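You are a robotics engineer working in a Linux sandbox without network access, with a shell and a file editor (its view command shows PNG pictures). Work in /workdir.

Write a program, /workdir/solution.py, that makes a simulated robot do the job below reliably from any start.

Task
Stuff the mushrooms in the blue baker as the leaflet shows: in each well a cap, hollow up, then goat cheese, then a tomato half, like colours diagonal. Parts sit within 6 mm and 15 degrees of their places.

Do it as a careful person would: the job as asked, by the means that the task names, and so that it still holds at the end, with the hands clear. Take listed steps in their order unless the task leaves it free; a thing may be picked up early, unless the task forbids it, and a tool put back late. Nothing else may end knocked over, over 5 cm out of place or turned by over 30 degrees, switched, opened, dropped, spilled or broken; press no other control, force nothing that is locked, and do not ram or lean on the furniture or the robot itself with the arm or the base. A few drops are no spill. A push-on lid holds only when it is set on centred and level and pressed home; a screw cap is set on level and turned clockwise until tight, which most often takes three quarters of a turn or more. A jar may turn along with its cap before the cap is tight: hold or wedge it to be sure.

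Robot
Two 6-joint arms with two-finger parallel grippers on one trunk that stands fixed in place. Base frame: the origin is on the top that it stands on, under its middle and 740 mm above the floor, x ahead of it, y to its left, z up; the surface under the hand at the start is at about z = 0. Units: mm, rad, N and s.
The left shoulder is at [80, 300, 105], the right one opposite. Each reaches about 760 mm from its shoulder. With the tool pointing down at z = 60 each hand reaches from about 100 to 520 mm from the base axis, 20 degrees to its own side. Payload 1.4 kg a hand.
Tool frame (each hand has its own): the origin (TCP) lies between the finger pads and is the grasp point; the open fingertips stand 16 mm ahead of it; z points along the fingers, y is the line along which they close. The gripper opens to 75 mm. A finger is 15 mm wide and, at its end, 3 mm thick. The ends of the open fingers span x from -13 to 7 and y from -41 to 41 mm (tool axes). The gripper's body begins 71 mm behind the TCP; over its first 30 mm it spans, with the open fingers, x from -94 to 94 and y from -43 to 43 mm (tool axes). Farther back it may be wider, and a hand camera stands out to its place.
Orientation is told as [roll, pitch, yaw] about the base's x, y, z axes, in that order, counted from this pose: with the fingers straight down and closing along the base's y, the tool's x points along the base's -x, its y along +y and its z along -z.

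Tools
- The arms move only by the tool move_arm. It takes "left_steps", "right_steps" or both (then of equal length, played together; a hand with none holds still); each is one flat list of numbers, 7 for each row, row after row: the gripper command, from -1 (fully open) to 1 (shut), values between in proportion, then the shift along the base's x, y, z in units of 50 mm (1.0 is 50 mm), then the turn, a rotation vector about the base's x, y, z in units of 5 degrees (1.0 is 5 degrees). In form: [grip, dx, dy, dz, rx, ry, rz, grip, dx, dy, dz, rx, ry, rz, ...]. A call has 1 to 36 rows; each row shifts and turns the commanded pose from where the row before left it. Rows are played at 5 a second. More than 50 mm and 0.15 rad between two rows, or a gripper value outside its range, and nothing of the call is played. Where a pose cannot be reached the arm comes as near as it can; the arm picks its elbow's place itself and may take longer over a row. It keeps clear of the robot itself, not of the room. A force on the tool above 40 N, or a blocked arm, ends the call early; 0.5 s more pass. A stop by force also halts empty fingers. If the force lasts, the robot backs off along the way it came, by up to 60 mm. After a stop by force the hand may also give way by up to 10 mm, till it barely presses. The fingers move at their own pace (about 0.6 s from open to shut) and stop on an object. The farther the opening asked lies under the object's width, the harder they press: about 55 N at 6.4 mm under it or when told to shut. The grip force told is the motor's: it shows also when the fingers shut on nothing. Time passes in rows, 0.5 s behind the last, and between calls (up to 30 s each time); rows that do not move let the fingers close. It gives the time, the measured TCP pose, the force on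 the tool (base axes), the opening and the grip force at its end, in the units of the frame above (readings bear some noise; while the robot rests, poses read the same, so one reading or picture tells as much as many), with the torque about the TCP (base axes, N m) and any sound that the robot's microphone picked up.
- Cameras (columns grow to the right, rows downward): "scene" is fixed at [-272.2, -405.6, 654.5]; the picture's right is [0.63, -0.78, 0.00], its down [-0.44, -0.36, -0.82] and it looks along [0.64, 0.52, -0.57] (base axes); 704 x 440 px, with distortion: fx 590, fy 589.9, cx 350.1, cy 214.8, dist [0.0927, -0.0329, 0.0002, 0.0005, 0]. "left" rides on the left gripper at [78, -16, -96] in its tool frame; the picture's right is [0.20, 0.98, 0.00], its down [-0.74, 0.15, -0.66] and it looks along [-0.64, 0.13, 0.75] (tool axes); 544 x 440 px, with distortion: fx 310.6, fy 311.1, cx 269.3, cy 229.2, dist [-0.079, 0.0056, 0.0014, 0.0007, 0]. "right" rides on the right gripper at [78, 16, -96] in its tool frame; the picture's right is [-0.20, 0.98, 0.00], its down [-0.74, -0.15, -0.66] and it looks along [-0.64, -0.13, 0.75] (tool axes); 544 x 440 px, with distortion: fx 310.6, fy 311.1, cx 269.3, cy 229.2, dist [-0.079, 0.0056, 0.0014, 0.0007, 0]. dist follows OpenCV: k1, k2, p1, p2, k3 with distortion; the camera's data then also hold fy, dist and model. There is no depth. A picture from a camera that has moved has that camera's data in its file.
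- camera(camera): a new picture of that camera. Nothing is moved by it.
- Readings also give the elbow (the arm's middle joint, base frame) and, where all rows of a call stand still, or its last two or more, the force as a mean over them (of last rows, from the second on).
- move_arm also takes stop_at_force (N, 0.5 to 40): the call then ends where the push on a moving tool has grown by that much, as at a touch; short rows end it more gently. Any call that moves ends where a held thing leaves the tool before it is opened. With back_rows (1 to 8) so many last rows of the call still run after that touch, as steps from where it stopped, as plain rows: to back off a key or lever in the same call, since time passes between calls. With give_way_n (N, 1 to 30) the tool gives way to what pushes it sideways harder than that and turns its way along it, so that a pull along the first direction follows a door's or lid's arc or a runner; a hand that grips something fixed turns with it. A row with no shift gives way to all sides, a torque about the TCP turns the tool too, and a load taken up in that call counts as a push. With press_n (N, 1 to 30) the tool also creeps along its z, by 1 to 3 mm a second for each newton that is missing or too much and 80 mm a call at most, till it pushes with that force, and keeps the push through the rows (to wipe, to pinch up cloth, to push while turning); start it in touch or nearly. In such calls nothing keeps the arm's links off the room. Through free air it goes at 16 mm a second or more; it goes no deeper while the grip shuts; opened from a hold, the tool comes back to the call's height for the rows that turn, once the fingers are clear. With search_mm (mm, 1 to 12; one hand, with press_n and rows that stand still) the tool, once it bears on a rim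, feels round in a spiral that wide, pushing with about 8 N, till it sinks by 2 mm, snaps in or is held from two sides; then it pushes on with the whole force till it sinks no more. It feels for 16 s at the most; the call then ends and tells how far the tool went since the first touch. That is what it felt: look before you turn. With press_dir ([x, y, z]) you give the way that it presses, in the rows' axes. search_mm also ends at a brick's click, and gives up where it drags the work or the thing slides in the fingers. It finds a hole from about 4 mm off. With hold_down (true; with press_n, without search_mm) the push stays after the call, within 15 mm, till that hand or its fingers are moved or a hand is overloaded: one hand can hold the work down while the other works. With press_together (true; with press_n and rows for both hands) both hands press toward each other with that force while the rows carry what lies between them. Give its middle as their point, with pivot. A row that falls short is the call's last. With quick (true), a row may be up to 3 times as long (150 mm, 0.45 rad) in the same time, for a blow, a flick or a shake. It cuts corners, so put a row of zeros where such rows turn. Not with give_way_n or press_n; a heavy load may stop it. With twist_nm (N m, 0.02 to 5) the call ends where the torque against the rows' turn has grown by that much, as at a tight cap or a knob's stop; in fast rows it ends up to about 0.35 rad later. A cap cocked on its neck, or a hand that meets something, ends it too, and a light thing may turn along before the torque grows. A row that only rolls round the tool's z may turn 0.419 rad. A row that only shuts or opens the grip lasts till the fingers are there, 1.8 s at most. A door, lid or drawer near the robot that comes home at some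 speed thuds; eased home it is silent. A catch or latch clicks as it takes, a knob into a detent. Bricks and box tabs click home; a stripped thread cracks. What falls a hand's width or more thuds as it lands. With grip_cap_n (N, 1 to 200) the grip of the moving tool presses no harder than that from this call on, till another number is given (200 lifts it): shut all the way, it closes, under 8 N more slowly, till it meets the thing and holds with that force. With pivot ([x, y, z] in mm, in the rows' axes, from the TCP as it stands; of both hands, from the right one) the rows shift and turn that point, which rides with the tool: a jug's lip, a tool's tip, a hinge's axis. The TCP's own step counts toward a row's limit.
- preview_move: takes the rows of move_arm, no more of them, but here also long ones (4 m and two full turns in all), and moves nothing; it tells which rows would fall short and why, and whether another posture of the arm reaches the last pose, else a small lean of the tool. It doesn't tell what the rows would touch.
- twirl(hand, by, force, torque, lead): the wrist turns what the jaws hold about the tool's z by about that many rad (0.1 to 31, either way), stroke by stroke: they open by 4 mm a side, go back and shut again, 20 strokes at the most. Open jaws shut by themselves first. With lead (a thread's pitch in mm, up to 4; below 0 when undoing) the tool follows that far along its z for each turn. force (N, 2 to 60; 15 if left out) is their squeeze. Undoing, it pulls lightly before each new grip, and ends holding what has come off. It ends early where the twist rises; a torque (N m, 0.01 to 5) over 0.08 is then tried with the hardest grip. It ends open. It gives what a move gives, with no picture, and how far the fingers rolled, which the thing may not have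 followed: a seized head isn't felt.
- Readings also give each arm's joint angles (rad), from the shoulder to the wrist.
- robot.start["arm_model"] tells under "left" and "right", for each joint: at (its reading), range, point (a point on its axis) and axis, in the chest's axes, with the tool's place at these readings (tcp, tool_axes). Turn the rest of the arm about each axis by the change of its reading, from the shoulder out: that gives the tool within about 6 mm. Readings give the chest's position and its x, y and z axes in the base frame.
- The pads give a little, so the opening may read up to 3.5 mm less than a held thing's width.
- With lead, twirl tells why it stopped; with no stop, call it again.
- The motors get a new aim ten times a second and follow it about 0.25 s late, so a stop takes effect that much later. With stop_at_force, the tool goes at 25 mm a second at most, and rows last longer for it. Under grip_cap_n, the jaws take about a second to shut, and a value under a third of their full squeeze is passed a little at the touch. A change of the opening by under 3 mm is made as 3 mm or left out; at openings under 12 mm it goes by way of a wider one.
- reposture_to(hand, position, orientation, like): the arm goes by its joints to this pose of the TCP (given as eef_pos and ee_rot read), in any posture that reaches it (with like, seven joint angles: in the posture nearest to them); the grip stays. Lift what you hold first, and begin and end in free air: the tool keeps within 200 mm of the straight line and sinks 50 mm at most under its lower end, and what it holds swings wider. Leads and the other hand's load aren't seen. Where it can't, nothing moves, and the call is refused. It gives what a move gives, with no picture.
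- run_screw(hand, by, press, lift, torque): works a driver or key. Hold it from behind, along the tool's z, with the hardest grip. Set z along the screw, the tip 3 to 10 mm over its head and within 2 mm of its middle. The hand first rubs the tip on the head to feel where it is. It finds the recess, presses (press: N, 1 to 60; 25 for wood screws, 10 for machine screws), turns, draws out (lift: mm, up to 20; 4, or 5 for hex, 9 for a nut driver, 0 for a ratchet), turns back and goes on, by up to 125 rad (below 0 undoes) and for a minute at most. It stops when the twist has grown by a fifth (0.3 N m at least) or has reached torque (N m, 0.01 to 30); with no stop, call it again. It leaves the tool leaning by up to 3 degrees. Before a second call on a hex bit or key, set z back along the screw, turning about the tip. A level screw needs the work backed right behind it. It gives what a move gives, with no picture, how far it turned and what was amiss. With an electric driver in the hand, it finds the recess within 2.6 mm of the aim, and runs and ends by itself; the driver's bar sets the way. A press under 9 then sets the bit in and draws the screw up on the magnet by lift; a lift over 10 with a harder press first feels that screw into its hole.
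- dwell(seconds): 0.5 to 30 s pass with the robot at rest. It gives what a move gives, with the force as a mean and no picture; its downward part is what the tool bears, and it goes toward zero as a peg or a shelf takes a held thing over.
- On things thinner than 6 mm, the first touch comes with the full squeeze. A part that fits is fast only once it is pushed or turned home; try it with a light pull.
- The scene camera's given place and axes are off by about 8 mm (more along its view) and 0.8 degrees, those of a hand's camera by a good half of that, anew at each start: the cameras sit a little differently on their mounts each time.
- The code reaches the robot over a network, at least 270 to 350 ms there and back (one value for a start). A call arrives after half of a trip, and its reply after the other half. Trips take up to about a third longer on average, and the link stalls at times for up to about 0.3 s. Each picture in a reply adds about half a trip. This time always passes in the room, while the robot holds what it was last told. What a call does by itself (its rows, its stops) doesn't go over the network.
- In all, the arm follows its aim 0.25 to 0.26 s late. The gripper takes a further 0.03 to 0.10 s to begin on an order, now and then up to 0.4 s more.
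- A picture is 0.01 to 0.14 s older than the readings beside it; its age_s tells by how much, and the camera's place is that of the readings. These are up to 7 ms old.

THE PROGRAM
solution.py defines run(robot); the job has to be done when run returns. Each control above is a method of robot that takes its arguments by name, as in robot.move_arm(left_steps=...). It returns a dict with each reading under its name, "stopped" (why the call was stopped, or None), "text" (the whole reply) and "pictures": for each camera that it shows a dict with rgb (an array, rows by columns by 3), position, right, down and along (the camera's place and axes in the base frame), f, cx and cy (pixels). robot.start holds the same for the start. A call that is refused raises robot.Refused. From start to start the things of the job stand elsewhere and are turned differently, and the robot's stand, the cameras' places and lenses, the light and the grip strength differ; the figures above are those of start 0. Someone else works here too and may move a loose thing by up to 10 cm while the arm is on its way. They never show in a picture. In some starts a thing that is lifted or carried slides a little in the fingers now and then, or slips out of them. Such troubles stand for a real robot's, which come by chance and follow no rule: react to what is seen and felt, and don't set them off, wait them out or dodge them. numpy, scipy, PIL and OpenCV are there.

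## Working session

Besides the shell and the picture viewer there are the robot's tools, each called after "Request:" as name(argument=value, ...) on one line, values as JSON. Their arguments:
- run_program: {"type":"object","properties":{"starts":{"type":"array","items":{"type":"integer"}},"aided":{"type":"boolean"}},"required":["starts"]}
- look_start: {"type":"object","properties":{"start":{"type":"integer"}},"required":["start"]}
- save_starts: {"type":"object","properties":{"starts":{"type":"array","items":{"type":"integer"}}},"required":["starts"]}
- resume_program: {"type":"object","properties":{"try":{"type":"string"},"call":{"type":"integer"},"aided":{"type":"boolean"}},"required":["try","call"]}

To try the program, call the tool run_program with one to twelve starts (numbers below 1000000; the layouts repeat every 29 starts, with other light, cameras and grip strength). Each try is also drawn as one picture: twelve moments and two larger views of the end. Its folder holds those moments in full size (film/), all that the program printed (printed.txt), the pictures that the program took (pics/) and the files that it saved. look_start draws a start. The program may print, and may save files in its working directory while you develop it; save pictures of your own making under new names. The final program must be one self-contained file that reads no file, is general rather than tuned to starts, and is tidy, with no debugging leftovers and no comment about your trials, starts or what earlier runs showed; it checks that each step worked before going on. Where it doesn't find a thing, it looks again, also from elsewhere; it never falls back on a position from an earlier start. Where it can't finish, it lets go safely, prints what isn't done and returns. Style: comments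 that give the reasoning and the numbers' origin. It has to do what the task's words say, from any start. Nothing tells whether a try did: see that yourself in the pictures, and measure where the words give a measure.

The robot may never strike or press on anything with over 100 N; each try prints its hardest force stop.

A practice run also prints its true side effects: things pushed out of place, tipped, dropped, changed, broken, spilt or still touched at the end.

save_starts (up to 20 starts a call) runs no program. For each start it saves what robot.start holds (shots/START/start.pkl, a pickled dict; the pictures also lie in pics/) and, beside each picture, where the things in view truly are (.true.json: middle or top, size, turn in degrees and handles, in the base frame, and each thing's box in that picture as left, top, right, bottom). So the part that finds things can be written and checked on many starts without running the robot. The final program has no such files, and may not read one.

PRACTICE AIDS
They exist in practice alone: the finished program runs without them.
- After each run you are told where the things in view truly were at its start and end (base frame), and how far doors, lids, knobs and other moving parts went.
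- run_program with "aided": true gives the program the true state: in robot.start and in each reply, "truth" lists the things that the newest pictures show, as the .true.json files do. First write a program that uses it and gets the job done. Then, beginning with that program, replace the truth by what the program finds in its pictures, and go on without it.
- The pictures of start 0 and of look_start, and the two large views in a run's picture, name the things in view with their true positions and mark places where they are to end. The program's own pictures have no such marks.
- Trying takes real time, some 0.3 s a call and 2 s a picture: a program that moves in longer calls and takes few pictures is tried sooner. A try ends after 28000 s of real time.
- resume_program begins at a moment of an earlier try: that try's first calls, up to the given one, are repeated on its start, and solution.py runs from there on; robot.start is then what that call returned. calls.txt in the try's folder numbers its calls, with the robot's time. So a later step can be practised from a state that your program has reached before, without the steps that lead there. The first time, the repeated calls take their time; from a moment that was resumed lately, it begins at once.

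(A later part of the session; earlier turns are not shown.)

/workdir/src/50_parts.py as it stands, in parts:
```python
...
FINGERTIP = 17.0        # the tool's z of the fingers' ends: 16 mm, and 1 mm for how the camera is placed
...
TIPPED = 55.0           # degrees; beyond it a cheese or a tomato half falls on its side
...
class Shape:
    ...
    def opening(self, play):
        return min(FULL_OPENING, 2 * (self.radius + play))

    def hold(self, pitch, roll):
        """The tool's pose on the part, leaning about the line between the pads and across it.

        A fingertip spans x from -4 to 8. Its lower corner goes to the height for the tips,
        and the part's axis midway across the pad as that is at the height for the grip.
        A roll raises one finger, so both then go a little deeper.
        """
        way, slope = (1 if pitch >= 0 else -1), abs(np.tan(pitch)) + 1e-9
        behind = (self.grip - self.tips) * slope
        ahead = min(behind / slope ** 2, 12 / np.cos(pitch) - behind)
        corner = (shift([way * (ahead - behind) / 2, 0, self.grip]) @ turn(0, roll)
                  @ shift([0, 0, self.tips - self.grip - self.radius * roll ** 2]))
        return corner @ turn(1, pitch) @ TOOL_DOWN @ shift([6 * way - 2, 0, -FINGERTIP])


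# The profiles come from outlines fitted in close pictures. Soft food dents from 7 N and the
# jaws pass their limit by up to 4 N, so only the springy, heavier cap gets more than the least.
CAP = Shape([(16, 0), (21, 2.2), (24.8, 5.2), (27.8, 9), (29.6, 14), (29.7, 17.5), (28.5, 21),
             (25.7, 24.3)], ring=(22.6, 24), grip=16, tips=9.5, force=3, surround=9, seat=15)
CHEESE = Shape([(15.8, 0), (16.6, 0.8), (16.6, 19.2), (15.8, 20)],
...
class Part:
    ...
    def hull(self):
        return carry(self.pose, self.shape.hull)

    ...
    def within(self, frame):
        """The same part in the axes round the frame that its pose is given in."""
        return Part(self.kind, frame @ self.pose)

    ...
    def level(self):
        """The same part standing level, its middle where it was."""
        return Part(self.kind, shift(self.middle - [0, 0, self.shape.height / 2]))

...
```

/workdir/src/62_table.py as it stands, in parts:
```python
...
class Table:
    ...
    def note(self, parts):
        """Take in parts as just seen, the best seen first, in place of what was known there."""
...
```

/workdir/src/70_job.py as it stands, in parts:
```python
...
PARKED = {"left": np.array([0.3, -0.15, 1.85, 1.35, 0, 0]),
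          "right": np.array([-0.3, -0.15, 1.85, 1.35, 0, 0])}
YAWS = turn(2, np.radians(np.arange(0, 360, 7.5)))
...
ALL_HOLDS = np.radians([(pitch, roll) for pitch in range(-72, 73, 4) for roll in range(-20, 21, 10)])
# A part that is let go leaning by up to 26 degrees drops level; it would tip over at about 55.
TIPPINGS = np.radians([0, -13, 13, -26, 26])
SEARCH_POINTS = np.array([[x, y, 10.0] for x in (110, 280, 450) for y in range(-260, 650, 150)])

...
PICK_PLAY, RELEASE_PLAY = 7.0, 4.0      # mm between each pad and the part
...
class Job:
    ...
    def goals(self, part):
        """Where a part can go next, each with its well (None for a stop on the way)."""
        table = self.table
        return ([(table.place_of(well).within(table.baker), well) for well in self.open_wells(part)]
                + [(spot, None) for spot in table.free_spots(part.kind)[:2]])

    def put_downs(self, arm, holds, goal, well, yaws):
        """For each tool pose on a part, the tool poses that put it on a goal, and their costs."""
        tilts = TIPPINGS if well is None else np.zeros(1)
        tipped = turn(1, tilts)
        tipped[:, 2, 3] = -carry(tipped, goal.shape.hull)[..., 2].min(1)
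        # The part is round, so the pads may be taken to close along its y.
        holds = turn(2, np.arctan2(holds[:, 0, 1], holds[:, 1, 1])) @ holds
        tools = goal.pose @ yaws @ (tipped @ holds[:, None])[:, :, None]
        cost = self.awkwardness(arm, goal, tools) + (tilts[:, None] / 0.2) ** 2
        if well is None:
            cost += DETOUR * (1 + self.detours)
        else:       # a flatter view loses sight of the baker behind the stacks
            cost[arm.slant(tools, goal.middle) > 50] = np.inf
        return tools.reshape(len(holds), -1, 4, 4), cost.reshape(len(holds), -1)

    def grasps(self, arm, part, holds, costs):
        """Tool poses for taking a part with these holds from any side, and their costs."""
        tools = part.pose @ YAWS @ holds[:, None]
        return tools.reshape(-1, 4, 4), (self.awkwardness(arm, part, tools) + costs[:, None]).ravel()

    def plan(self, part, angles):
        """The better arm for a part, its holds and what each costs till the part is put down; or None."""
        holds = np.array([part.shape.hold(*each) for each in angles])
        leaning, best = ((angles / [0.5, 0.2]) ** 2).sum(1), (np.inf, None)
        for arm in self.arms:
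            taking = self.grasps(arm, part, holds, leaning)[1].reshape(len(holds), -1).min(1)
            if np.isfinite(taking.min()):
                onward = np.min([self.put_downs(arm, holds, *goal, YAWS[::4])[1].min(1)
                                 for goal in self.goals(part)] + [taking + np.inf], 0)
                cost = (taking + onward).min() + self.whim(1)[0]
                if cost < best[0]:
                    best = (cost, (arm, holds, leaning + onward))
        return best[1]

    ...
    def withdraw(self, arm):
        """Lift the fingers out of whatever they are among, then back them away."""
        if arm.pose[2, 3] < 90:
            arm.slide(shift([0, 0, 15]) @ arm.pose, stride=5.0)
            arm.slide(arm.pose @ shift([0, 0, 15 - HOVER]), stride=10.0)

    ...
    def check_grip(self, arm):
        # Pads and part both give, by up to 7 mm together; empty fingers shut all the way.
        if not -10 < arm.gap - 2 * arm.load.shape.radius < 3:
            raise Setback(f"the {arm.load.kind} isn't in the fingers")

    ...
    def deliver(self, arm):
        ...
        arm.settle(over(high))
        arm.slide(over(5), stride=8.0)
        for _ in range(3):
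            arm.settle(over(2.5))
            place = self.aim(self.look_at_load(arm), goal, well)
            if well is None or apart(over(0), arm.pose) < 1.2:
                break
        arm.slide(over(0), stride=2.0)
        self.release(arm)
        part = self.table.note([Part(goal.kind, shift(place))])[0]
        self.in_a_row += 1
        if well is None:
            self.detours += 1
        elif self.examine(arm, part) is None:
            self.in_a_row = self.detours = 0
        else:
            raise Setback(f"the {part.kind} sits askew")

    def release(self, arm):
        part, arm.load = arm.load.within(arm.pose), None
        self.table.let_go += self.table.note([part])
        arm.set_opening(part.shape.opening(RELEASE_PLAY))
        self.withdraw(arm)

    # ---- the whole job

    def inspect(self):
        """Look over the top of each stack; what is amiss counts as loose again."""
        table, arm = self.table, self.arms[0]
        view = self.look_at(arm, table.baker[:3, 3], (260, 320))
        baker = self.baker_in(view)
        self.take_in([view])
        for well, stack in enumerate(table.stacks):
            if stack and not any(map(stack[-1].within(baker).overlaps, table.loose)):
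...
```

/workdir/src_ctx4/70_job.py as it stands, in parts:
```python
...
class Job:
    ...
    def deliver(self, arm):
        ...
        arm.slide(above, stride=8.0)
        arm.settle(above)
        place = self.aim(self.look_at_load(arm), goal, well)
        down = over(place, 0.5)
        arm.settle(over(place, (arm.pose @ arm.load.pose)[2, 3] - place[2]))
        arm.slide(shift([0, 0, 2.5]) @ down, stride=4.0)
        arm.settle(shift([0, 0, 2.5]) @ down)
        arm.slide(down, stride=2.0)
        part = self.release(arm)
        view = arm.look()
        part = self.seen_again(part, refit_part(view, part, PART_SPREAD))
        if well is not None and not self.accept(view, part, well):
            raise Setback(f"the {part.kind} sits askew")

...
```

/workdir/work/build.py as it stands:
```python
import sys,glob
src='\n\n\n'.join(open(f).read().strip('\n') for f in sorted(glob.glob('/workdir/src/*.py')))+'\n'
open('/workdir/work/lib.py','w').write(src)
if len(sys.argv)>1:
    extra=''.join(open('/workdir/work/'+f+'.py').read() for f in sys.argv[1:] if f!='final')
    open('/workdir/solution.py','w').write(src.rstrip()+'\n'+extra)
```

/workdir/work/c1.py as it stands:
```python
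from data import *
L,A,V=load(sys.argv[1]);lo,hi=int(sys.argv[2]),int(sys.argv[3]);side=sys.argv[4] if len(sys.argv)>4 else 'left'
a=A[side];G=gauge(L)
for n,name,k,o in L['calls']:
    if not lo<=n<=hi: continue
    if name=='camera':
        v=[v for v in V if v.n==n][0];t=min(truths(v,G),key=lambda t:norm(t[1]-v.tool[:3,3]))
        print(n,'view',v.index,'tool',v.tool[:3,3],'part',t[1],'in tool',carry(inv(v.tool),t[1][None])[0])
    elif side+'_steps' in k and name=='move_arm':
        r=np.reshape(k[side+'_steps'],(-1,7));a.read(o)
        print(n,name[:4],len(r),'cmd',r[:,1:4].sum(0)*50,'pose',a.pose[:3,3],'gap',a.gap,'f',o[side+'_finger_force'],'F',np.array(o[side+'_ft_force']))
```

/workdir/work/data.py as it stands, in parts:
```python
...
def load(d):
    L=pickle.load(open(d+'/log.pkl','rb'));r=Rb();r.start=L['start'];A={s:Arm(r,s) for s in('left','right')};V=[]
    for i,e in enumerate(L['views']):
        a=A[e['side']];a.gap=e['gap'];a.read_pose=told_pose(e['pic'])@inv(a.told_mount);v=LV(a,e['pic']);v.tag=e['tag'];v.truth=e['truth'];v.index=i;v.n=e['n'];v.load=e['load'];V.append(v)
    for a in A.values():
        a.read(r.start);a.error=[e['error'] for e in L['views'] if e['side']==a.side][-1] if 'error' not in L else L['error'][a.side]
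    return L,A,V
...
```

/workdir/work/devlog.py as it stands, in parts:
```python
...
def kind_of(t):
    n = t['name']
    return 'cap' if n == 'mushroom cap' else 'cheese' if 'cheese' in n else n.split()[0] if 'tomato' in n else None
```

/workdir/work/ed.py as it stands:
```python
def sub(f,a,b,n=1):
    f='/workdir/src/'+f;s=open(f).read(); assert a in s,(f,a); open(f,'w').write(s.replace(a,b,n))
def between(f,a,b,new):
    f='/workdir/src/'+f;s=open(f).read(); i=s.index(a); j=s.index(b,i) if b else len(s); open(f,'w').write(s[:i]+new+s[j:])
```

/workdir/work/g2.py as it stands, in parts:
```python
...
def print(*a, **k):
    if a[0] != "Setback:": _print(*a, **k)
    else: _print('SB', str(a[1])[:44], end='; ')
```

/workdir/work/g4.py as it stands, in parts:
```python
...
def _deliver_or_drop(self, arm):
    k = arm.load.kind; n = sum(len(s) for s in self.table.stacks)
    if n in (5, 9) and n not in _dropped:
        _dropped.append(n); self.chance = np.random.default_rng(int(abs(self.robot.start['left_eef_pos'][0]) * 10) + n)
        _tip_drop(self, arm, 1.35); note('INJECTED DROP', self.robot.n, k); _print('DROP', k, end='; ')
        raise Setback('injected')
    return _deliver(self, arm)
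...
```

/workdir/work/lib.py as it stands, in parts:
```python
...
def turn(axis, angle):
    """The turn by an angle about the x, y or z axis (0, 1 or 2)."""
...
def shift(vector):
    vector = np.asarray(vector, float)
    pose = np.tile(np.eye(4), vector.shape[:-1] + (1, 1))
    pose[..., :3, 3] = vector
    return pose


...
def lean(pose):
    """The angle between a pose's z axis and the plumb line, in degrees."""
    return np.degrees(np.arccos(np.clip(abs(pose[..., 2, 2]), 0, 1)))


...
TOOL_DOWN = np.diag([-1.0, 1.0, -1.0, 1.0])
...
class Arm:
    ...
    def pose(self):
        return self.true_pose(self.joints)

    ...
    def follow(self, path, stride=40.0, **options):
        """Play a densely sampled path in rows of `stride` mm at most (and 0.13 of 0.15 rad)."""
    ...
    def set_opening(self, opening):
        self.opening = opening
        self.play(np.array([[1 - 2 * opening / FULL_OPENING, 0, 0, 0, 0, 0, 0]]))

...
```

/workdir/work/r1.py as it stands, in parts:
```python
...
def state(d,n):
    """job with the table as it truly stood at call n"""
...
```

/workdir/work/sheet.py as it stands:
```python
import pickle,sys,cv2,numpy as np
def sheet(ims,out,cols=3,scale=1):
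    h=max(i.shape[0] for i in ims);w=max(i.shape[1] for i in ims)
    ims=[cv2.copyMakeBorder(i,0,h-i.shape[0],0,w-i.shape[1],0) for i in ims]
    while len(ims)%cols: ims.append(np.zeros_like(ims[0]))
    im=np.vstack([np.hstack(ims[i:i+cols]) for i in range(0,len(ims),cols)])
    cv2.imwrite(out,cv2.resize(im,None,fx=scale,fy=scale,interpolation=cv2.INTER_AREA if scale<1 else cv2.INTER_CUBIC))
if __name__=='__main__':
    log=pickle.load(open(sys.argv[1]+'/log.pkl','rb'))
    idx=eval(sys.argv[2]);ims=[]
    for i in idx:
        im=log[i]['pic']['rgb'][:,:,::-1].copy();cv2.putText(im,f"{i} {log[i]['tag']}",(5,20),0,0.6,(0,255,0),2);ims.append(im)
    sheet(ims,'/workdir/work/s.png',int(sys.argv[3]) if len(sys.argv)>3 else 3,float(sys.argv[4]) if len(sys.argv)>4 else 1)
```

```bash
cd /workdir/work; export OMP_NUM_THREADS=1 OPENBLAS_NUM_THREADS=1; cat > e_tmp.py <<'EOF'
from ed import *
sub('50_parts.py', """shift([6 * way - 2, 0, -FINGERTIP])
""", """shift([6 * way - 2, 0, -FINGERTIP])

    def side_hold(self, pitch, roll):
        \"\"\"The same for a part on its side: the pads across its middle and 6 mm past its axis.\"\"\"
        return (shift([0, 0, min(self.grip, self.height / 2)]) @ turn(0, roll) @ turn(1, pitch)
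                @ TOOL_DOWN @ shift([-2, 0, 6 - FINGERTIP]))
""")
sub('70_job.py', """# A part that is let go leaning by up to 26 degrees drops level; it would tip over at about 55.
TIPPINGS = np.radians([0, -13, 13, -26, 26])
""", """SIDE_HOLDS = np.radians([(way * pitch, 0) for way in (-1, 1) for pitch in range(40, 90, 6)])
# A part that is let go leaning by less than TIPPED drops level. That rights it on the way.
TIPPINGS = np.radians([0, -13, 13, -26, 26, -37, 37, -46, 46])
""")
sub('70_job.py', """        holds = np.array([part.shape.hold(*each) for each in angles])
""", """        hold = part.shape.hold
        if lean(part.pose) > TIPPED:
            hold, angles = part.shape.side_hold, SIDE_HOLDS
        holds = np.array([hold(*each) for each in angles])
""")
EOF
python3 e_tmp.py; python3 build.py
cat > r6.py <<'EOF'
from r1 import *
for r in ('027_start87','027_start88','027_start89','027_start90','027_start91'):
  L,V,j=state(r,10000);T=j.table
  fits=[(i,f) for i,e in enumerate(L['views']) for f in e.get('fits',[]) if f[2] is not None]
  i,f=[x for x in fits if lean(x[1][2])>40][-1]
  p=Part(f[0],f[2]);tr=[(t['centre'],t['tilt'],t['yaw']) for t in V[i].truth if kind_of(t)==p.kind and t.get('tilt',0)>20]
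  print(r,i,p.kind,p.middle,'axis',p.pose[:3,2].round(2),'foot',p.foot,tr)
  for b in j.arms: b.follow(np.linspace(b.joints,PARKED[b.side],10))
  T.loose=[q for q in T.loose if norm(q.middle-p.middle)>25]+[p]
  holds=np.array([p.shape.side_hold(*x) for x in SIDE_HOLDS])
  for a in j.arms:
    print(a.side,'grasp',j.grasps(a,p,holds,np.zeros(len(holds)))[1].reshape(len(holds),-1).min(1))
    for g,w in j.goals(p)[-1:]: print('   ',w,g.middle,j.put_downs(a,holds,g,w,YAWS[::4])[1].min(1))
EOF
timeout 500 python3 r6.py
```

```text
027_start87 163 yellow [340.5 102.1  27.9] axis [ 0.3  0.9 -0. ] foot [340.5 102.1  14.8] [([342.0, 105.0, 28.0], 89, -19.0)]
left grasp [inf inf inf inf inf inf inf inf inf inf inf inf inf inf inf inf inf inf]
    None [260.  -55.   17.6] [14.5 15.9 17.6 19.4 21.  22.7 26.4 28.2 32.9 10.9 11.3 14.7 15.1 15.7 20.5 21.1 26.4  inf]
right grasp [inf inf inf inf inf inf inf inf inf inf inf inf inf inf inf inf inf inf]
    None [260.  -55.   17.6] [14.5 15.9 17.6 19.4 21.  22.7 26.4 28.2 32.9 10.6 11.1 14.4 14.9 15.9 20.3 21.3 26.3  inf]
027_start88 120 cheese [281.5 212.8  15.8] axis [0.9 0.4 0. ] foot [281.5 212.8  -0.9] [([283.0, 212.0, 16.0], 93, 116.0)]
left grasp [inf inf inf inf inf inf inf inf inf inf inf inf inf inf inf inf inf inf]
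    None [260.  -82.5  17. ] [14.5 15.9 17.5 19.3 20.9 22.6 26.3 28.1 32.7 10.8 11.2 12.9 15.  15.6 20.4 21.  26.4 28.1]
right grasp [inf inf inf inf inf inf inf inf inf inf inf inf inf inf inf inf inf inf]
    None [260.  -82.5  17. ] [14.6 16.  17.6 19.4 21.  22.7 26.4 28.2 32.9 10.6 11.1 12.8 14.9 15.5 20.3 20.9 26.2 27. ]
027_start89 113 cheese [318.8  46.2  40.3] axis [ 1.   0.1 -0.1] foot [318.8  46.2  23. ] [([315.0, 38.0, 57.0], 93, -106.0)]
left grasp [inf inf inf inf inf inf 4.6 3.9 3.9 inf inf inf inf inf inf inf inf inf]
    None [372.5 -87.5  17. ] [14.4 15.7 17.3 19.2 20.7 22.5 26.1 27.9 32.6 14.6 16.9 19.9 22.2 25.5  inf  inf  inf  inf]
right grasp [inf inf inf inf inf inf inf inf inf inf inf inf inf inf inf inf inf inf]
    None [372.5 -87.5  17. ] [14.9 16.4 18.  19.8 21.4 23.2 26.8 28.6 33.3 10.7 11.2 14.5 15.  15.7 20.4 21.1 26.4  inf]
027_start90 115 cheese [353.3 -32.3  16.7] axis [ 1.  -0.1  0.1] foot [353.3 -32.3  -0.4] [([354.0, -35.0, 22.0], 95, 85.0)]
left grasp [inf inf inf inf inf inf inf inf inf inf inf inf inf inf inf inf inf inf]
    None [182.5 140.   10. ] [14.7 16.2 17.8 19.6 21.2 23.  26.6 28.4 33.1 13.3 14.2 17.  17.9 20.8 25.3 29.1 33.6  inf]
right grasp [inf inf inf inf inf inf inf inf inf inf inf inf inf inf inf inf inf inf]
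    None [182.5 140.   10. ] [14.4 15.8 17.9 19.2 21.2 24.1 26.7 29.4 33.5 14.7 15.  18.5 18.8 19.5 26.7 28.4 33.7  inf]
027_start91 187 yellow [222.7   2.7  12.1] axis [-0.   1.  -0.1] foot [222.7   2.7  -0.6] [([227.0, 3.0, 13.0], 89, -3.0)]
left grasp [inf inf inf inf inf inf inf inf inf inf inf inf 8.4 5.9 4.6 3.5 2.6 1.8]
    None [185.   52.5  10.6] [14.7 16.1 17.8 19.5 21.1 22.9 26.6 28.4 33.1 11.7 14.8 15.4 20.2 20.9 26.2 27.3  inf  inf]
right grasp [inf inf inf inf inf inf inf 2.8 2.5 inf inf inf inf inf inf inf inf inf]
    None [185.   52.5  10.6] [14.8 16.2 17.9 19.7 21.3 23.5 26.7 29.  33.3 11.3 14.5 15.  16.2 20.4 25.8 26.7  inf  inf]
```

```bash
cd /workdir/work; export OMP_NUM_THREADS=1 OPENBLAS_NUM_THREADS=1; cat > e_tmp.py <<'EOF'
from ed import *
between('50_parts.py', "    def side_hold(", "\n\n# The profiles", '''    def side_hold(self, pitch, spin):
        """The same for a part on its side: the pads across its middle and 6 mm past its axis."""
        return (shift([0, 0, min(self.grip, self.height / 2)]) @ turn(1, pitch) @ turn(2, spin)
                @ TOOL_DOWN @ shift([-2, 0, 6 - FINGERTIP]))
''')
between('70_job.py', "SIDE_HOLDS =", "SEARCH_POINTS", """# A part on its side is taken round its waist (pitch and spin) or, if hemmed in, by its ends.
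SIDE_HOLDS = np.radians([(way * pitch, 90 * (pitch == 90)) for way in (-1, 1) for pitch in range(42, 91, 6)])
# How a part may lean as it is let go on the way. Short of TIPPED it drops level, which
# rights it; one held by its ends stays on its side, but then lies in the open.
TIPPINGS = np.radians([0, -13, 13, -26, 26, -37, 37, -46, 46, -90, 90])
""")
sub('70_job.py', """        # The part is round, so the pads may be taken to close along its y.
        holds = turn(2, np.arctan2(holds[:, 0, 1], holds[:, 1, 1])) @ holds
""", """        # The part is round, so the pads may be taken to close along its y or, where
        # they have it by its ends, the tool's x to lie that way.
        across = np.where(abs(holds[:, 2:3, 1]) < 0.7, holds[:, :2, 1], holds[:, :2, 0])
        holds = turn(2, np.arctan2(*across.T)) @ holds
""")
sub('70_job.py', """        if not -10 < arm.gap - 2 * arm.load.shape.radius < 3:""", """        if not -12 < arm.gap - np.ptp(arm.load.hull[:, 1]) < 4:""")
sub('70_job.py', """        self.release(arm)
        part = self.table.note([Part(goal.kind, shift(place))])[0]
""", """        part = self.release(arm)
""")
between('70_job.py', "    def release(", "\n    # ---- the whole job", '''    def release(self, arm):
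        """Let the load go and back away. Gives the part as it should lie then."""
        part, arm.load = arm.load.within(arm.pose), None
        if lean(part.pose) < TIPPED:
            part = Part(part.kind, shift(part.foot))
        self.table.let_go += self.table.note([part])
        arm.set_opening(part.shape.opening(RELEASE_PLAY))
        self.withdraw(arm)
        return part
''')
EOF
python3 e_tmp.py; python3 build.py; timeout 500 python3 r6.py
```

```text
027_start87 163 yellow [340.5 102.1  27.9] axis [ 0.3  0.9 -0. ] foot [340.5 102.1  14.8] [([342.0, 105.0, 28.0], 89, -19.0)]
left grasp [inf inf inf inf inf inf inf inf inf inf inf inf inf inf inf inf inf inf]
    None [260.  -55.   17.6] [15.  16.5 18.1 19.9 21.5 23.4 27.  28.9 71.1 11.  11.5 14.8 15.3 20.2 20.6 26.1 26.7 71. ]
right grasp [inf inf inf inf inf inf inf inf inf inf inf inf inf inf inf inf inf inf]
    None [260.  -55.   17.6] [15.  16.5 18.1 19.9 21.5 23.4 27.  28.9 71.  10.7 11.3 14.5 15.1 19.9 20.5 25.9 26.9 71. ]
027_start88 120 cheese [281.5 212.8  15.8] axis [0.9 0.4 0. ] foot [281.5 212.8  -0.9] [([283.0, 212.0, 16.0], 93, 116.0)]
left grasp [inf inf inf inf inf inf inf inf 2.2 inf inf inf inf inf inf inf inf 2.4]
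    None [260.  -82.5  17. ] [14.9 16.4 18.1 19.8 21.4 23.3 26.8 28.7 71.2 10.9 11.4 14.7 15.2 15.8 20.6 21.3 26.6 71.1]
right grasp [inf inf inf inf inf inf inf inf inf inf inf inf inf inf inf inf inf inf]
    None [260.  -82.5  17. ] [15.  16.5 18.2 19.9 21.5 23.4 27.  28.8 71.  10.8 11.3 14.6 15.1 15.8 20.4 21.2 26.5 71.1]
027_start89 113 cheese [318.8  46.2  40.3] axis [ 1.   0.1 -0.1] foot [318.8  46.2  23. ] [([315.0, 38.0, 57.0], 93, -106.0)]
left grasp [inf inf inf inf inf inf 4.5 3.8 inf inf inf inf inf inf inf inf inf 8.5]
    None [372.5 -87.5  17. ] [14.8 16.3 17.9 19.7 21.3 25.1 26.7 31.5  inf 14.5 20.4 19.8 25.7 25.4 73.3 72.7  inf  inf]
right grasp [inf inf inf inf inf inf inf inf 11. inf inf inf inf inf inf inf inf inf]
    None [372.5 -87.5  17. ] [15.4 16.9 18.6 20.3 21.9 23.8 27.4 29.3 71.2 10.9 11.4 14.7 15.2 20.  20.6 26.  26.6 71.3]
027_start90 115 cheese [353.3 -32.3  16.7] axis [ 1.  -0.1  0.1] foot [353.3 -32.3  -0.4] [([354.0, -35.0, 22.0], 95, 85.0)]
left grasp [inf inf inf inf inf inf inf inf inf inf inf inf inf inf inf inf inf 5.7]
    None [182.5 140.   10. ] [15.2 16.7 18.4 20.1 21.7 25.5 27.2 31.9 71.1 13.6 14.3 17.1 18.6 23.2 26.5 32.3 34.7 71.1]
right grasp [inf inf inf inf inf inf inf inf 5.6 inf inf inf inf inf inf inf inf inf]
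    None [182.5 140.   10. ] [14.8 16.3 18.3 19.7 22.1 25.1 27.5 31.9 71.2 14.8 15.3 18.7 19.  27.  27.9 33.3 34.  71.4]
027_start91 187 yellow [222.7   2.7  12.1] axis [-0.   1.  -0.1] foot [222.7   2.7  -0.6] [([227.0, 3.0, 13.0], 89, -3.0)]
left grasp [inf inf inf inf inf inf inf inf 1.6 inf inf inf 7.9 5.5 4.2 3.1 2.3 1.5]
    None [185.   52.5  10.6] [15.1 16.6 18.3 20.  21.7 25.5 27.2 31.9 71.1 12.1 15.  15.8 20.3 21.3 26.4 72.6 71.8 71. ]
right grasp [inf inf inf inf inf inf inf 2.6 1.3 inf inf inf inf inf inf inf inf 1.9]
    None [185.   52.5  10.6] [15.3 16.8 18.7 20.2 21.9 25.6 27.3 32.1 71.2 11.6 14.6 15.3 20.  20.8 26.  27.2 71.9 71.2]
```

```bash
cd /workdir/work; python3 build.py devlog g2 g4; grep -A3 -B8 "STOPPED" ../runs/027_start92/notes.txt | head -30 | cut -c1-400; export OMP_NUM_THREADS=1; python3 c1.py ../runs/027_start92 166 186 left
```

```text
PICK 150 left cap [415.7 457.6  16.2] lean 30 holds 185
  fit v42 cap [-0.4 -0.4 -1.5] lean 30 z -1.6 gap 74.9
  fit v43 cap [ 1.5 -1.6 -1.3] lean 31 z -1.4 gap 71.9
  fit v44 cap [ 0.6  1.6 -2. ] lean 32 z -2.2 gap 71.9
DELIVER 167 left
  fit v45 cap [ 0.4 -0.2 -0.8] lean 23 z 48.8 gap 53.5
  fit v46 cap [-0.  -0.1 -0.4] lean 22 z 14.9 gap 53.5
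  fit v47 cap [ 0.   0.1 -0.1] lean 22 z 6.4 gap 53.5
STOPPED 182 move_arm stopped in row 2 (left hand): the arm was blocked (arm near the robot's body); the commanded pose is now the measured one
RECOVER 182 stopped in row 2 (left hand): the arm was blocked (arm near the robot's body); the commanded pose is now the measured one
  fit v48 cap [-0.4 -0.1 -0.2] lean 6 z 3.1 gap 74.9
ACCEPT 186 True well 0 [-0.4 -0.1  6. ]
166 move 4 cmd [-0.1 -0.  15.1] pose [418.5 454.6  41.4] gap 53.5 f 6.9 F [-0.3  0.  -1.3]
167 move 4 cmd [  3.7 -20.4  28.1] pose [422.3 436.1  70.5] gap 53.5 f 7.5 F [-0.3  0.  -1.9]
169 move 25 cmd [-315.3 -553.2    1. ] pose [ 121.3 -102.9   79. ] gap 53.5 f 6.9 F [ 3.   7.9 -2. ]
170 view 45 tool [ 121.  -102.9   78.9] part [ 124.3 -104.8   59. ] in tool [-9.2 -0.8 18. ]
171 move 4 cmd [ -6.   -1.5 -31. ] pose [ 117.  -105.4   50.4] gap 53.5 f 7.0 F [ 0.4 -1.3  0.7]
172 move 1 cmd [-1.9  1.4 -3.1] pose [ 115.7 -103.4   45.6] gap 53.5 f 6.8 F [3.2 4.5 0. ]
173 move 1 cmd [-0.5 -0.7 -0.4] pose [ 115.3 -103.5   45.6] gap 53.5 f 7.1 F [2.  2.4 0.1]
174 view 46 tool [ 114.6 -103.6   45.2] part [ 119.3 -104.8   25. ] in tool [-8.1 -1.  19.1]
175 move 2 cmd [ 0.6 -0.5 -9.9] pose [ 115.  -105.4   37.4] gap 53.5 f 6.7 F [0.3 2.3 0.2]
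176 move 1 cmd [ 0.2  1.5 -3. ] pose [ 116.1 -105.    37.3] gap 53.5 f 7.2 F [-2.  -7.4  1.7]
177 move 1 cmd [-0.9  1.  -0.2] pose [ 117.4 -104.    37. ] gap 53.5 f 7.7 F [ 1.6  4.4 -0.4]
178 move 1 cmd [-2.2  0.  -0.4] pose [ 114.7 -103.4   37.2] gap 53.5 f 6.5 F [0.5 2.7 0.2]
179 view 47 tool [ 113.4 -103.9   36.9] part [ 118.3 -104.8   17. ] in tool [-7.5 -1.1 19.1]
180 move 4 cmd [ 2.  -0.2 -6.4] pose [ 115.1 -103.6   36.8] gap 53.5 f 7.1 F [-0.5 -0.2  4.4]
181 move 1 cmd [0. 0. 0.] pose [ 115.  -103.2   33.4] gap 67.3 f 0.0 F [-0.3  0.6  1.1]
182 move 4 cmd [ 0.   0.1 15. ] pose [ 115.3 -103.2   34.1] gap 67.3 f 0.0 F [ 0.1 -0.5  0.1]
183 move 4 cmd [ 0.   0.1 15. ] pose [ 115.2 -102.    44.7] gap 67.3 f 0.1 F [ 0.3 -0.4 -1. ]
184 move 4 cmd [-20.6  -1.7  28.1] pose [  96.7 -105.6   78.8] gap 67.3 f 0.1 F [ 1.3  2.1 -0.3]
185 move 7 cmd [195.8 171.3  71. ] pose [284.5  63.7 141.5] gap 74.9 f 0.3 F [ 0.  -5.6  1.5]
186 view 48 tool [283.7  64.1 141. ] part [296.8  27.9  18. ] in tool [-58.7  39.3 107.8]
```

Request:
run_program(starts=[87,88,89,90,91,93], aided=true)

```text
start 87: the program ran to its end; ended at 956 s after 600 calls; force stops 0; side effects: none; picture: runs/028_start87/film.png
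truly, at the start (base frame, mm): blue mushroom baker middle [356.0, 181.0, 8.0], turned -87.0 degrees; mushroom cap middle [364.0, 439.0, 24.0], turned 50.0 degrees; goat cheese round middle [532.0, -106.0, 10.0], turned -98.0 degrees; red tomato half middle [448.0, -17.0, 18.0], turned -127.0 degrees; mushroom cap middle [261.0, 85.0, 14.0], turned -138.0 degrees; goat cheese round middle [107.0, 53.0, 10.0], turned -102.0 degrees; yellow tomato half middle [340.0, -43.0, 18.0], turned 143.0 degrees; mushroom cap middle [207.0, 387.0, 24.0], turned 135.0 degrees; goat cheese round middle [327.0, -147.0, 10.0], turned 169.0 degrees; yellow tomato half middle [196.0, -104.0, 11.0], turned 0.0 degrees; mushroom cap middle [398.0, 65.0, 16.0], turned 149.0 degrees; goat cheese round middle [121.0, 181.0, 10.0], turned 51.0 degrees; red tomato half middle [241.0, -133.0, 11.0], turned 82.0 degrees; yellow probe lead middle [377.0, -289.0, 2.0]; red-tied lamb shank middle [393.0, -387.0, 32.0], turned 0.0 degrees; red probe lead middle [377.0, -209.0, 2.0]
truly, at the end (base frame, mm): blue mushroom baker middle [356.0, 181.0, 8.0], turned -87.0 degrees; mushroom cap middle [395.0, 225.0, 18.0], turned -29.0 degrees; goat cheese round middle [312.0, 221.0, 31.0], turned 3.0 degrees; red tomato half middle [396.0, 227.0, 52.0], turned -93.0 degrees; mushroom cap middle [403.0, 143.0, 18.0], turned -123.0 degrees; goat cheese round middle [402.0, 143.0, 31.0], turned -163.0 degrees; yellow tomato half middle [312.0, 220.0, 52.0], turned 27.0 degrees; mushroom cap middle [312.0, 220.0, 18.0], turned 130.0 degrees; goat cheese round middle [395.0, 224.0, 31.0], turned -150.0 degrees; yellow tomato half middle [400.0, 140.0, 52.0], turned 40.0 degrees; mushroom cap middle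 [316.0, 136.0, 18.0], turned 128.0 degrees; goat cheese round middle [316.0, 136.0, 31.0], turned 113.0 degrees; red tomato half middle [315.0, 136.0, 52.0], turned 123.0 degrees; yellow probe middle [247.0, -310.0, 6.0], turned 90.0 degrees; small maple board middle [257.0, 421.0, 6.0], turned -82.0 degrees; red-tied lamb shank middle [393.0, -387.0, 32.0], turned 0.0 degrees
DROP cheese; SB injected; SB the cheese wasn't seen where it lay; SB the cheese wasn't seen where it lay; DROP yellow; SB injected; SB the yellow wasn't seen where it lay; SB no free way; SB no free way; All four mushrooms are stuffed.
cpu 80 views 148

start 88: the program ran to its end; ended at 1212 s after 729 calls; force stops 0; side effects: none; picture: runs/028_start88/film.png
truly, at the start (base frame, mm): blue mushroom baker middle [354.0, 116.0, 8.0], turned -86.0 degrees; mushroom cap middle [204.0, 231.0, 12.0], turned 24.0 degrees; goat cheese round middle [385.0, -237.0, 10.0], turned -178.0 degrees; red tomato half middle [94.0, -109.0, 11.0], turned -74.0 degrees; mushroom cap middle [167.0, 48.0, 12.0], turned 127.0 degrees; goat cheese round middle [468.0, -225.0, 10.0], turned -149.0 degrees; yellow tomato half middle [367.0, -42.0, 18.0], turned -168.0 degrees; mushroom cap middle [193.0, 325.0, 12.0], turned 136.0 degrees; goat cheese round middle [111.0, -53.0, 10.0], turned 59.0 degrees; yellow tomato half middle [424.0, -104.0, 18.0], turned -18.0 degrees; mushroom cap middle [380.0, 281.0, 24.0], turned -139.0 degrees; goat cheese round middle [241.0, -196.0, 14.0], turned 74.0 degrees; red tomato half middle [472.0, -58.0, 18.0], turned -168.0 degrees; red probe lead middle [377.0, -309.0, 2.0]; small maple board middle [338.0, 324.0, 6.0], turned -86.0 degrees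; yellow probe lead middle [377.0, -389.0, 2.0]
truly, at the end (base frame, mm): blue mushroom baker middle [333.0, 138.0, 8.0], turned -85.0 degrees; mushroom cap middle [291.0, 175.0, 18.0], turned 51.0 degrees; goat cheese round middle [372.0, 183.0, 31.0], turned 83.0 degrees; red tomato half middle [371.0, 182.0, 52.0], turned -8.0 degrees; mushroom cap middle [378.0, 98.0, 18.0], turned 139.0 degrees; goat cheese round middle [290.0, 175.0, 31.0], turned -119.0 degrees; yellow tomato half middle [378.0, 100.0, 52.0], turned -165.0 degrees; mushroom cap middle [370.0, 183.0, 18.0], turned 133.0 degrees; goat cheese round middle [295.0, 91.0, 31.0], turned 102.0 degrees; yellow tomato half middle [289.0, 177.0, 52.0], turned 34.0 degrees; mushroom cap middle [294.0, 91.0, 18.0], turned -179.0 degrees; goat cheese round middle [378.0, 101.0, 31.0], turned -79.0 degrees; red tomato half middle [334.0, 99.0, 26.0], turned -144.0 degrees; red probe middle [247.0, -330.0, 6.0], turned 90.0 degrees; yellow plug middle [231.0, -370.0, 6.0], turned 90.0 degrees; yellow probe middle [247.0, -410.0, 6.0], turned 90.0 degrees
SB the views of the baker don't agree; SB the cheese wasn't seen where it lay; SB the cheese wasn't seen where it lay; SB the cheese wasn't seen where it lay; DROP cheese; SB injected; SB no hand can get at the parts; DROP red; SB injected; SB the red wasn't seen where it lay; SB the red wasn't seen where it lay; SB the red wasn't seen where it lay; SB no free way; SB no free way; SB no hand can get at the parts; SB no hand can get at the parts; SB the red wasn't seen where it lay; SB no free way; SB the red wasn't seen where it lay; SB no free way; SB the red wasn't seen where it lay; SB no free way; SB no free way; SB no hand can get at the parts; Not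 done. Layers in the four wells: [3, 2, 3, 3]
cpu 119 views 200

start 89: the program ran to its end; ended at 1069 s after 645 calls; force stops 0; side effects: none; picture: runs/028_start89/film.png
truly, at the start (base frame, mm): blue mushroom baker middle [354.0, 73.0, 8.0], turned -89.0 degrees; mushroom cap middle [314.0, 426.0, 12.0], turned -153.0 degrees; goat cheese round middle [466.0, -196.0, 15.0], turned -100.0 degrees; red tomato half middle [208.0, -118.0, 18.0], turned 2.0 degrees; mushroom cap middle [351.0, 209.0, 24.0], turned -2.0 degrees; goat cheese round middle [310.0, -247.0, 10.0], turned -175.0 degrees; yellow tomato half middle [137.0, 25.0, 11.0], turned 78.0 degrees; mushroom cap middle [221.0, 406.0, 12.0], turned -167.0 degrees; goat cheese round middle [116.0, -99.0, 10.0], turned 165.0 degrees; yellow tomato half middle [302.0, -115.0, 18.0], turned -83.0 degrees; mushroom cap middle [211.0, 141.0, 12.0], turned -135.0 degrees; goat cheese round middle [367.0, -136.0, 17.0], turned -87.0 degrees; red tomato half middle [276.0, -60.0, 18.0], turned -85.0 degrees; red probe lead middle [377.0, -309.0, 2.0]; small maple board middle [330.0, 288.0, 6.0], turned -90.0 degrees; yellow probe lead middle [377.0, -389.0, 2.0]
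truly, at the end (base frame, mm): blue mushroom baker middle [354.0, 73.0, 8.0], turned -89.0 degrees; mushroom cap middle [312.0, 30.0, 18.0], turned 111.0 degrees; goat cheese round middle [397.0, 32.0, 31.0], turned -178.0 degrees; red tomato half middle [393.0, 115.0, 52.0], turned 48.0 degrees; mushroom cap middle [312.0, 114.0, 18.0], turned -1.0 degrees; goat cheese round middle [394.0, 116.0, 31.0], turned -91.0 degrees; yellow tomato half middle [396.0, 31.0, 52.0], turned 49.0 degrees; mushroom cap middle [397.0, 32.0, 18.0], turned 81.0 degrees; goat cheese round middle [310.0, 114.0, 31.0], turned -165.0 degrees; yellow tomato half middle [333.0, -27.0, 13.0], turned -33.0 degrees; mushroom cap middle [394.0, 117.0, 18.0], turned -98.0 degrees; goat cheese round middle [312.0, 30.0, 31.0], turned -70.0 degrees; red tomato half middle [313.0, 30.0, 52.0], turned -69.0 degrees; red probe middle [247.0, -330.0, 6.0], turned 90.0 degrees; yellow plug middle [231.0, -370.0, 6.0], turned 90.0 degrees; yellow probe middle [247.0, -410.0, 6.0], turned 90.0 degrees
DROP cheese; SB injected; SB the cheese wasn't seen where it lay; SB the cheese wasn't seen where it lay; SB the cheese sits askew; DROP yellow; SB injected; SB the yellow wasn't seen where it lay; SB the yellow wasn't seen where it lay; SB no hand can get at the parts; SB no hand can get at the parts; SB no hand can get at the parts; SB no hand can get at the parts; SB no hand can get at the parts; SB no hand can get at the parts; SB no hand can get at the parts; SB no hand can get at the parts; SB no hand can get at the parts; SB no hand can get at the parts; SB no hand can get at the parts; SB no hand can get at the parts; SB no hand can get at the parts; Not done. Layers in the four wells: [3, 3, 3, 2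]
cpu 97 views 170

start 90: the program ran to its end; ended at 932 s after 575 calls; force stops 0; side effects: none; picture: runs/028_start90/film.png
truly, at the start (base frame, mm): blue mushroom baker middle [325.0, 69.0, 8.0], turned -90.0 degrees; mushroom cap middle [341.0, 428.0, 12.0], turned -125.0 degrees; goat cheese round middle [348.0, -131.0, 17.0], turned -109.0 degrees; red tomato half middle [124.0, 83.0, 11.0], turned -14.0 degrees; mushroom cap middle [451.0, 395.0, 12.0], turned -58.0 degrees; goat cheese round middle [477.0, -264.0, 10.0], turned 102.0 degrees; yellow tomato half middle [205.0, -118.0, 18.0], turned -78.0 degrees; mushroom cap middle [178.0, 230.0, 12.0], turned 6.0 degrees; goat cheese round middle [386.0, -203.0, 10.0], turned 5.0 degrees; yellow tomato half middle [146.0, 12.0, 11.0], turned 161.0 degrees; mushroom cap middle [328.0, 232.0, 24.0], turned 90.0 degrees; goat cheese round middle [146.0, -157.0, 10.0], turned 26.0 degrees; red tomato half middle [266.0, -159.0, 18.0], turned 126.0 degrees; red probe lead middle [377.0, -309.0, 2.0]; small maple board middle [333.0, 281.0, 6.0], turned -89.0 degrees; yellow probe lead middle [377.0, -389.0, 2.0]
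truly, at the end (base frame, mm): blue mushroom baker middle [325.0, 69.0, 8.0], turned -90.0 degrees; mushroom cap middle [366.0, 27.0, 18.0], turned 123.0 degrees; goat cheese round middle [283.0, 27.0, 31.0], turned -115.0 degrees; red tomato half middle [283.0, 27.0, 50.0], turned -120.0 degrees; mushroom cap middle [282.0, 27.0, 18.0], turned -118.0 degrees; goat cheese round middle [365.0, 27.0, 31.0], turned 140.0 degrees; yellow tomato half middle [368.0, 28.0, 52.0], turned -174.0 degrees; mushroom cap middle [365.0, 111.0, 18.0], turned 36.0 degrees; goat cheese round middle [366.0, 111.0, 31.0], turned 103.0 degrees; yellow tomato half middle [283.0, 110.0, 52.0], turned -171.0 degrees; mushroom cap middle [282.0, 110.0, 18.0], turned 90.0 degrees; goat cheese round middle [282.0, 110.0, 31.0], turned 55.0 degrees; red tomato half middle [368.0, 111.0, 52.0], turned 156.0 degrees; yellow plug middle [231.0, -370.0, 6.0], turned 90.0 degrees; red probe middle [247.0, -330.0, 6.0], turned 90.0 degrees; yellow probe middle [247.0, -410.0, 6.0], turned 90.0 degrees
DROP cheese; SB injected; SB the cheese wasn't seen where it lay; SB the cheese wasn't seen where it lay; DROP red; SB injected; SB the red wasn't seen where it lay; SB the red wasn't seen where it lay; All four mushrooms are stuffed.
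cpu 72 views 142

start 91: the program ran to its end; ended at 1198 s after 703 calls; force stops 0; side effects: none; picture: runs/028_start91/film.png
truly, at the start (base frame, mm): blue mushroom baker middle [331.0, 112.0, 8.0], turned -94.0 degrees; mushroom cap middle [417.0, 398.0, 24.0], turned 67.0 degrees; goat cheese round middle [84.0, -41.0, 10.0], turned -24.0 degrees; red tomato half middle [119.0, 64.0, 11.0], turned -41.0 degrees; mushroom cap middle [438.0, 201.0, 15.0], turned -65.0 degrees; goat cheese round middle [181.0, -240.0, 10.0], turned 126.0 degrees; yellow tomato half middle [238.0, -95.0, 18.0], turned 106.0 degrees; mushroom cap middle [289.0, 395.0, 24.0], turned 109.0 degrees; goat cheese round middle [447.0, -231.0, 10.0], turned 167.0 degrees; yellow tomato half middle [465.0, -166.0, 14.0], turned -151.0 degrees; mushroom cap middle [184.0, 326.0, 12.0], turned -172.0 degrees; goat cheese round middle [94.0, 121.0, 10.0], turned 140.0 degrees; red tomato half middle [139.0, -105.0, 11.0], turned -34.0 degrees; small maple board middle [345.0, 319.0, 6.0], turned -94.0 degrees; red probe lead middle [377.0, -309.0, 2.0]; yellow probe lead middle [377.0, -389.0, 2.0]
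truly, at the end (base frame, mm): blue mushroom baker middle [331.0, 112.0, 8.0], turned -94.0 degrees; mushroom cap middle [370.0, 66.0, 18.0], turned -177.0 degrees; goat cheese round middle [287.0, 70.0, 31.0], turned 41.0 degrees; red tomato half middle [287.0, 70.0, 52.0], turned -15.0 degrees; mushroom cap middle [378.0, 150.0, 18.0], turned -61.0 degrees; goat cheese round middle [371.0, 67.0, 31.0], turned 107.0 degrees; yellow tomato half middle [371.0, 5.0, 11.0], turned 139.0 degrees; mushroom cap middle [293.0, 159.0, 18.0], turned -7.0 degrees; goat cheese round middle [377.0, 150.0, 31.0], turned 69.0 degrees; yellow tomato half middle [371.0, 69.0, 52.0], turned -92.0 degrees; mushroom cap middle [286.0, 72.0, 18.0], turned -176.0 degrees; goat cheese round middle [293.0, 157.0, 31.0], turned -127.0 degrees; red tomato half middle [376.0, 149.0, 52.0], turned 14.0 degrees; red probe middle [247.0, -330.0, 6.0], turned 90.0 degrees; yellow plug middle [231.0, -370.0, 6.0], turned 90.0 degrees; yellow probe middle [247.0, -410.0, 6.0], turned 90.0 degrees
SB the cheese wasn't seen where it lay; DROP cheese; SB injected; SB the cheese wasn't seen where it lay; SB the cheese wasn't seen where it lay; SB the cheese wasn't seen where it lay; SB the cheese wasn't seen where it lay; DROP yellow; SB injected; SB the yellow wasn't seen where it lay; SB no free way; SB the yellow wasn't seen where it lay; SB the yellow wasn't seen where it lay; SB the yellow wasn't seen where it lay; SB no free way; SB the yellow wasn't seen where it lay; SB the yellow wasn't seen where it lay; SB the yellow wasn't seen where it lay; SB no free way; SB the yellow wasn't seen where it lay; SB the yellow wasn't seen where it lay; SB the yellow wasn't seen where it lay; SB no free way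; SB no free way; SB no free way; Not done. Layers in the four wells: [3, 3, 3, 2]
cpu 115 views 181

start 93: the program ran to its end; ended at 952 s after 618 calls; force stops 0; side effects: tomato half broken; picture: runs/028_start93/film.png
truly, at the start (base frame, mm): blue mushroom baker middle [342.0, 183.0, 8.0], turned -90.0 degrees; mushroom cap middle [326.0, 537.0, 12.0], turned -123.0 degrees; goat cheese round middle [185.0, 54.0, 16.0], turned -148.0 degrees; red tomato half middle [322.0, 34.0, 18.0], turned -89.0 degrees; mushroom cap middle [432.0, 514.0, 12.0], turned 137.0 degrees; goat cheese round middle [464.0, 22.0, 17.0], turned -92.0 degrees; yellow tomato half middle [375.0, -123.0, 11.0], turned -161.0 degrees; mushroom cap middle [214.0, 425.0, 24.0], turned -72.0 degrees; goat cheese round middle [283.0, -55.0, 17.0], turned 110.0 degrees; yellow tomato half middle [104.0, -17.0, 11.0], turned -116.0 degrees; mushroom cap middle [171.0, 166.0, 12.0], turned 90.0 degrees; goat cheese round middle [427.0, -146.0, 10.0], turned 170.0 degrees; red tomato half middle [407.0, -11.0, 18.0], turned -34.0 degrees; yellow probe lead middle [377.0, -289.0, 2.0]; red-tied lamb shank middle [393.0, -387.0, 32.0], turned 0.0 degrees; red probe lead middle [377.0, -209.0, 2.0]
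truly, at the end (base frame, mm): blue mushroom baker middle [342.0, 183.0, 8.0], turned -90.0 degrees; mushroom cap middle [385.0, 225.0, 18.0], turned -25.0 degrees; goat cheese round middle [301.0, 139.0, 31.0], turned -87.0 degrees; red tomato half middle [301.0, 139.0, 52.0], turned -67.0 degrees; mushroom cap middle [385.0, 140.0, 18.0], turned 55.0 degrees; goat cheese round middle [384.0, 224.0, 31.0], turned 130.0 degrees; yellow tomato half middle [385.0, 141.0, 52.0], turned -134.0 degrees; mushroom cap middle [301.0, 225.0, 18.0], turned -65.0 degrees; goat cheese round middle [301.0, 225.0, 31.0], turned 146.0 degrees; yellow tomato half middle [302.0, 224.0, 52.0], turned -48.0 degrees; mushroom cap middle [300.0, 139.0, 18.0], turned 120.0 degrees; goat cheese round middle [385.0, 141.0, 31.0], turned -160.0 degrees; red tomato half middle [385.0, 225.0, 52.0], turned -174.0 degrees; yellow probe middle [247.0, -310.0, 6.0], turned 90.0 degrees; small maple board middle [314.0, 404.0, 6.0], turned -79.0 degrees; red-tied lamb shank middle [393.0, -387.0, 32.0], turned 0.0 degrees
DROP cheese; SB injected; SB the cheese wasn't seen where it lay; SB the cheese wasn't seen where it lay; SB no hand can get at the parts; DROP red; SB injected; SB the red wasn't seen where it lay; SB the red wasn't seen where it lay; All four mushrooms are stuffed.
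cpu 82 views 157
```

```bash
cd /workdir/work; export OMP_NUM_THREADS=1; cat > tr.py <<'EOF'
"""trace after the last injected drop: notes with the truth of that kind"""
from data import *
L=pickle.load(open('../runs/'+sys.argv[1]+'/log.pkl','rb'));N=L['notes']
i=[k for k,n in enumerate(N) if n.startswith('INJECTED')][int(sys.argv[3]) if len(sys.argv)>3 else -1];kind=N[i].split()[-1];last=None
for n in N[i:i+int(sys.argv[2])]:
    if n.startswith('ACCEPT') or ('fit' in n and kind not in n): continue
    s=' '.join(n.split()).replace('[ ','[')[:80]
    if 'fit v' in n:
        v=L['views'][int(n.split()[1][1:])];g=[f for f in v['fits'] if f[0]==kind][0][1]
        T=[t for t in v['truth'] or [] if kind_of(t)==kind]
        if T:
            t=min(T,key=lambda t:norm(np.array(t['centre'][:2])-g[:2,3]));now=(t['centre'],t.get('tilt'),t['yaw'])
            if now!=last: s+=' TRUE '+str(now)
            last=now
        s=v['tag']+' '+s[4:]
    print(s)
EOF
python3 tr.py 028_start93 75; echo; python3 tr.py 028_start90 200 | grep -E "TRUE|RECOVER|PICK"
```

```text
INJECTED DROP 474 red
RECOVER 474 injected
inspect v121 red [1.3 -1.5 -0.1] lean 2 z 39.7 gap 74.9 TRUE ([301.0, 139.0, 52.0], 0, -67.0)
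PICK 480 left red [409.8 219.9 40.8] lean 0 holds 17
examine v122 red None gap 74.9 TRUE ([425.0, 193.0, 26.0], 0, -150.0)
RECOVER 482 the red wasn't seen where it lay
inspect v123 red [1.2 -1.8 -0. ] lean 1 z 41.0 gap 74.9 TRUE ([301.0, 139.0, 52.0], 0, -67.0)
PICK 484 left red [409.8 219.9 40.8] lean 0 holds 17
examine v124 red None gap 74.9 TRUE ([425.0, 193.0, 26.0], 0, -150.0)
RECOVER 486 the red wasn't seen where it lay
inspect v125 red [1.2 -1.9 -0. ] lean 2 z 41.1 gap 74.9 TRUE ([301.0, 139.0, 52.0], 0, -67.0)
PICK 488 left red [422.2 194.6 24.2] lean 4 holds 17
examine v126 red [-0.7 0.5 -1. ] lean 3 z 13.8 gap 74.9 TRUE ([425.0, 193.0, 26.0], 0, -150.0)
pick v127 red [1.2 -0.1 -0.2] lean 1 z 14.6 gap 37.8
pick v128 red [0.2 -0.6 0.1] lean 0 z 15.0 gap 37.8
DELIVER 500 left
deliver v129 red [0.7 1. -0.4] lean 1 z 64.6 gap 23.4 TRUE ([382.0, 225.0, 76.0], 0, -174.0)
deliver v130 red [-0.3 0.2 0.9] lean 1 z 49.1 gap 23.4 TRUE ([384.0, 224.0, 60.0], 0, -174.0)
deliver v131 red [-0.2 0.5 0.6] lean 1 z 46.7 gap 23.4 TRUE ([384.0, 225.0, 57.0], 0, -173.0)
examine v132 red [-0.4 0.5 -0.3] lean 5 z 40.1 gap 74.5 TRUE ([385.0, 225.0, 52.0], 0, -174.0)
PICK 518 left yellow [374.6 -123.3 11.7] lean 1 holds 17
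DELIVER 534 left
PICK 563 left yellow [100. -17.1 10.6] lean 0 holds 17
DELIVER 575 left

RECOVER 429 injected
PICK 435 left red [318.8 49.7 25.9] lean 75 holds 18
examine v109 red [-0.5 0.2 -1.4] lean 77 z 14.3 gap 75.1 TRUE ([319.0, 50.0, 27.0], 108, 44.0)
deliver v113 red [-1.1 0.9 -0.1] lean 90 z 47.5 gap 17.6 TRUE ([281.0, -70.0, 59.0], 90, 46.0)
deliver v114 red [2.2 1.2 -2.1] lean 88 z 10.1 gap 17.6 TRUE ([288.0, -79.0, 24.0], 90, 45.0)
deliver v115 red [0. -0.1 0.1] lean 88 z 10.0 gap 17.6 TRUE ([286.0, -81.0, 24.0], 90, 45.0)
PICK 468 left red [358.1 88.4 40.8] lean 0 holds 17
examine v116 red None gap 74.7 TRUE ([285.0, -82.0, 20.0], 89, 44.0)
RECOVER 470 the red wasn't seen where it lay
PICK 472 left red [358.1 88.4 40.8] lean 0 holds 17
RECOVER 474 the red wasn't seen where it lay
PICK 476 left red [285. -77.8 19.9] lean 88 holds 18
deliver v123 red [0.1 -0.2 -1.5] lean 2 z 65.1 gap 25.4 TRUE ([282.0, 28.0, 76.0], 10, -119.0)
deliver v124 red [0.1 -0. -0.8] lean 3 z 50.0 gap 25.4 TRUE ([282.0, 26.0, 62.0], 10, -119.0)
deliver v125 red [0.2 -0.1 -0.4] lean 3 z 45.1 gap 25.4 TRUE ([282.0, 27.0, 57.0], 10, -119.0)
examine v126 red [0.8 0. -0.2] lean 4 z 40.5 gap 74.3 TRUE ([283.0, 27.0, 50.0], 0, -120.0)
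PICK 505 right yellow [203.8 -121.6 18.1] lean 3 holds 17
PICK 541 left red [262.3 -159.2 17. ] lean 2 holds 17
examine v134 red [0.3 -0.3 1. ] lean 4 z 7.8 gap 74.3 TRUE ([266.0, -159.0, 18.0], 0, 126.0)
deliver v137 red [-0.3 0. 0.7] lean 1 z 68.7 gap 25.0 TRUE ([367.0, 108.0, 81.0], 0, 156.0)
deliver v138 red [0. -0. 0.2] lean 1 z 46.6 gap 25.0 TRUE ([366.0, 111.0, 59.0], 1, 156.0)
deliver v139 red [0. -0. 0.1] lean 2 z 43.8 gap 24.8 TRUE ([367.0, 111.0, 56.0], 0, 156.0)
examine v140 red [-0.1 -0.2 -0. ] lean 1 z 42.8 gap 75.1 TRUE ([368.0, 111.0, 52.0], 0, 156.0)
```

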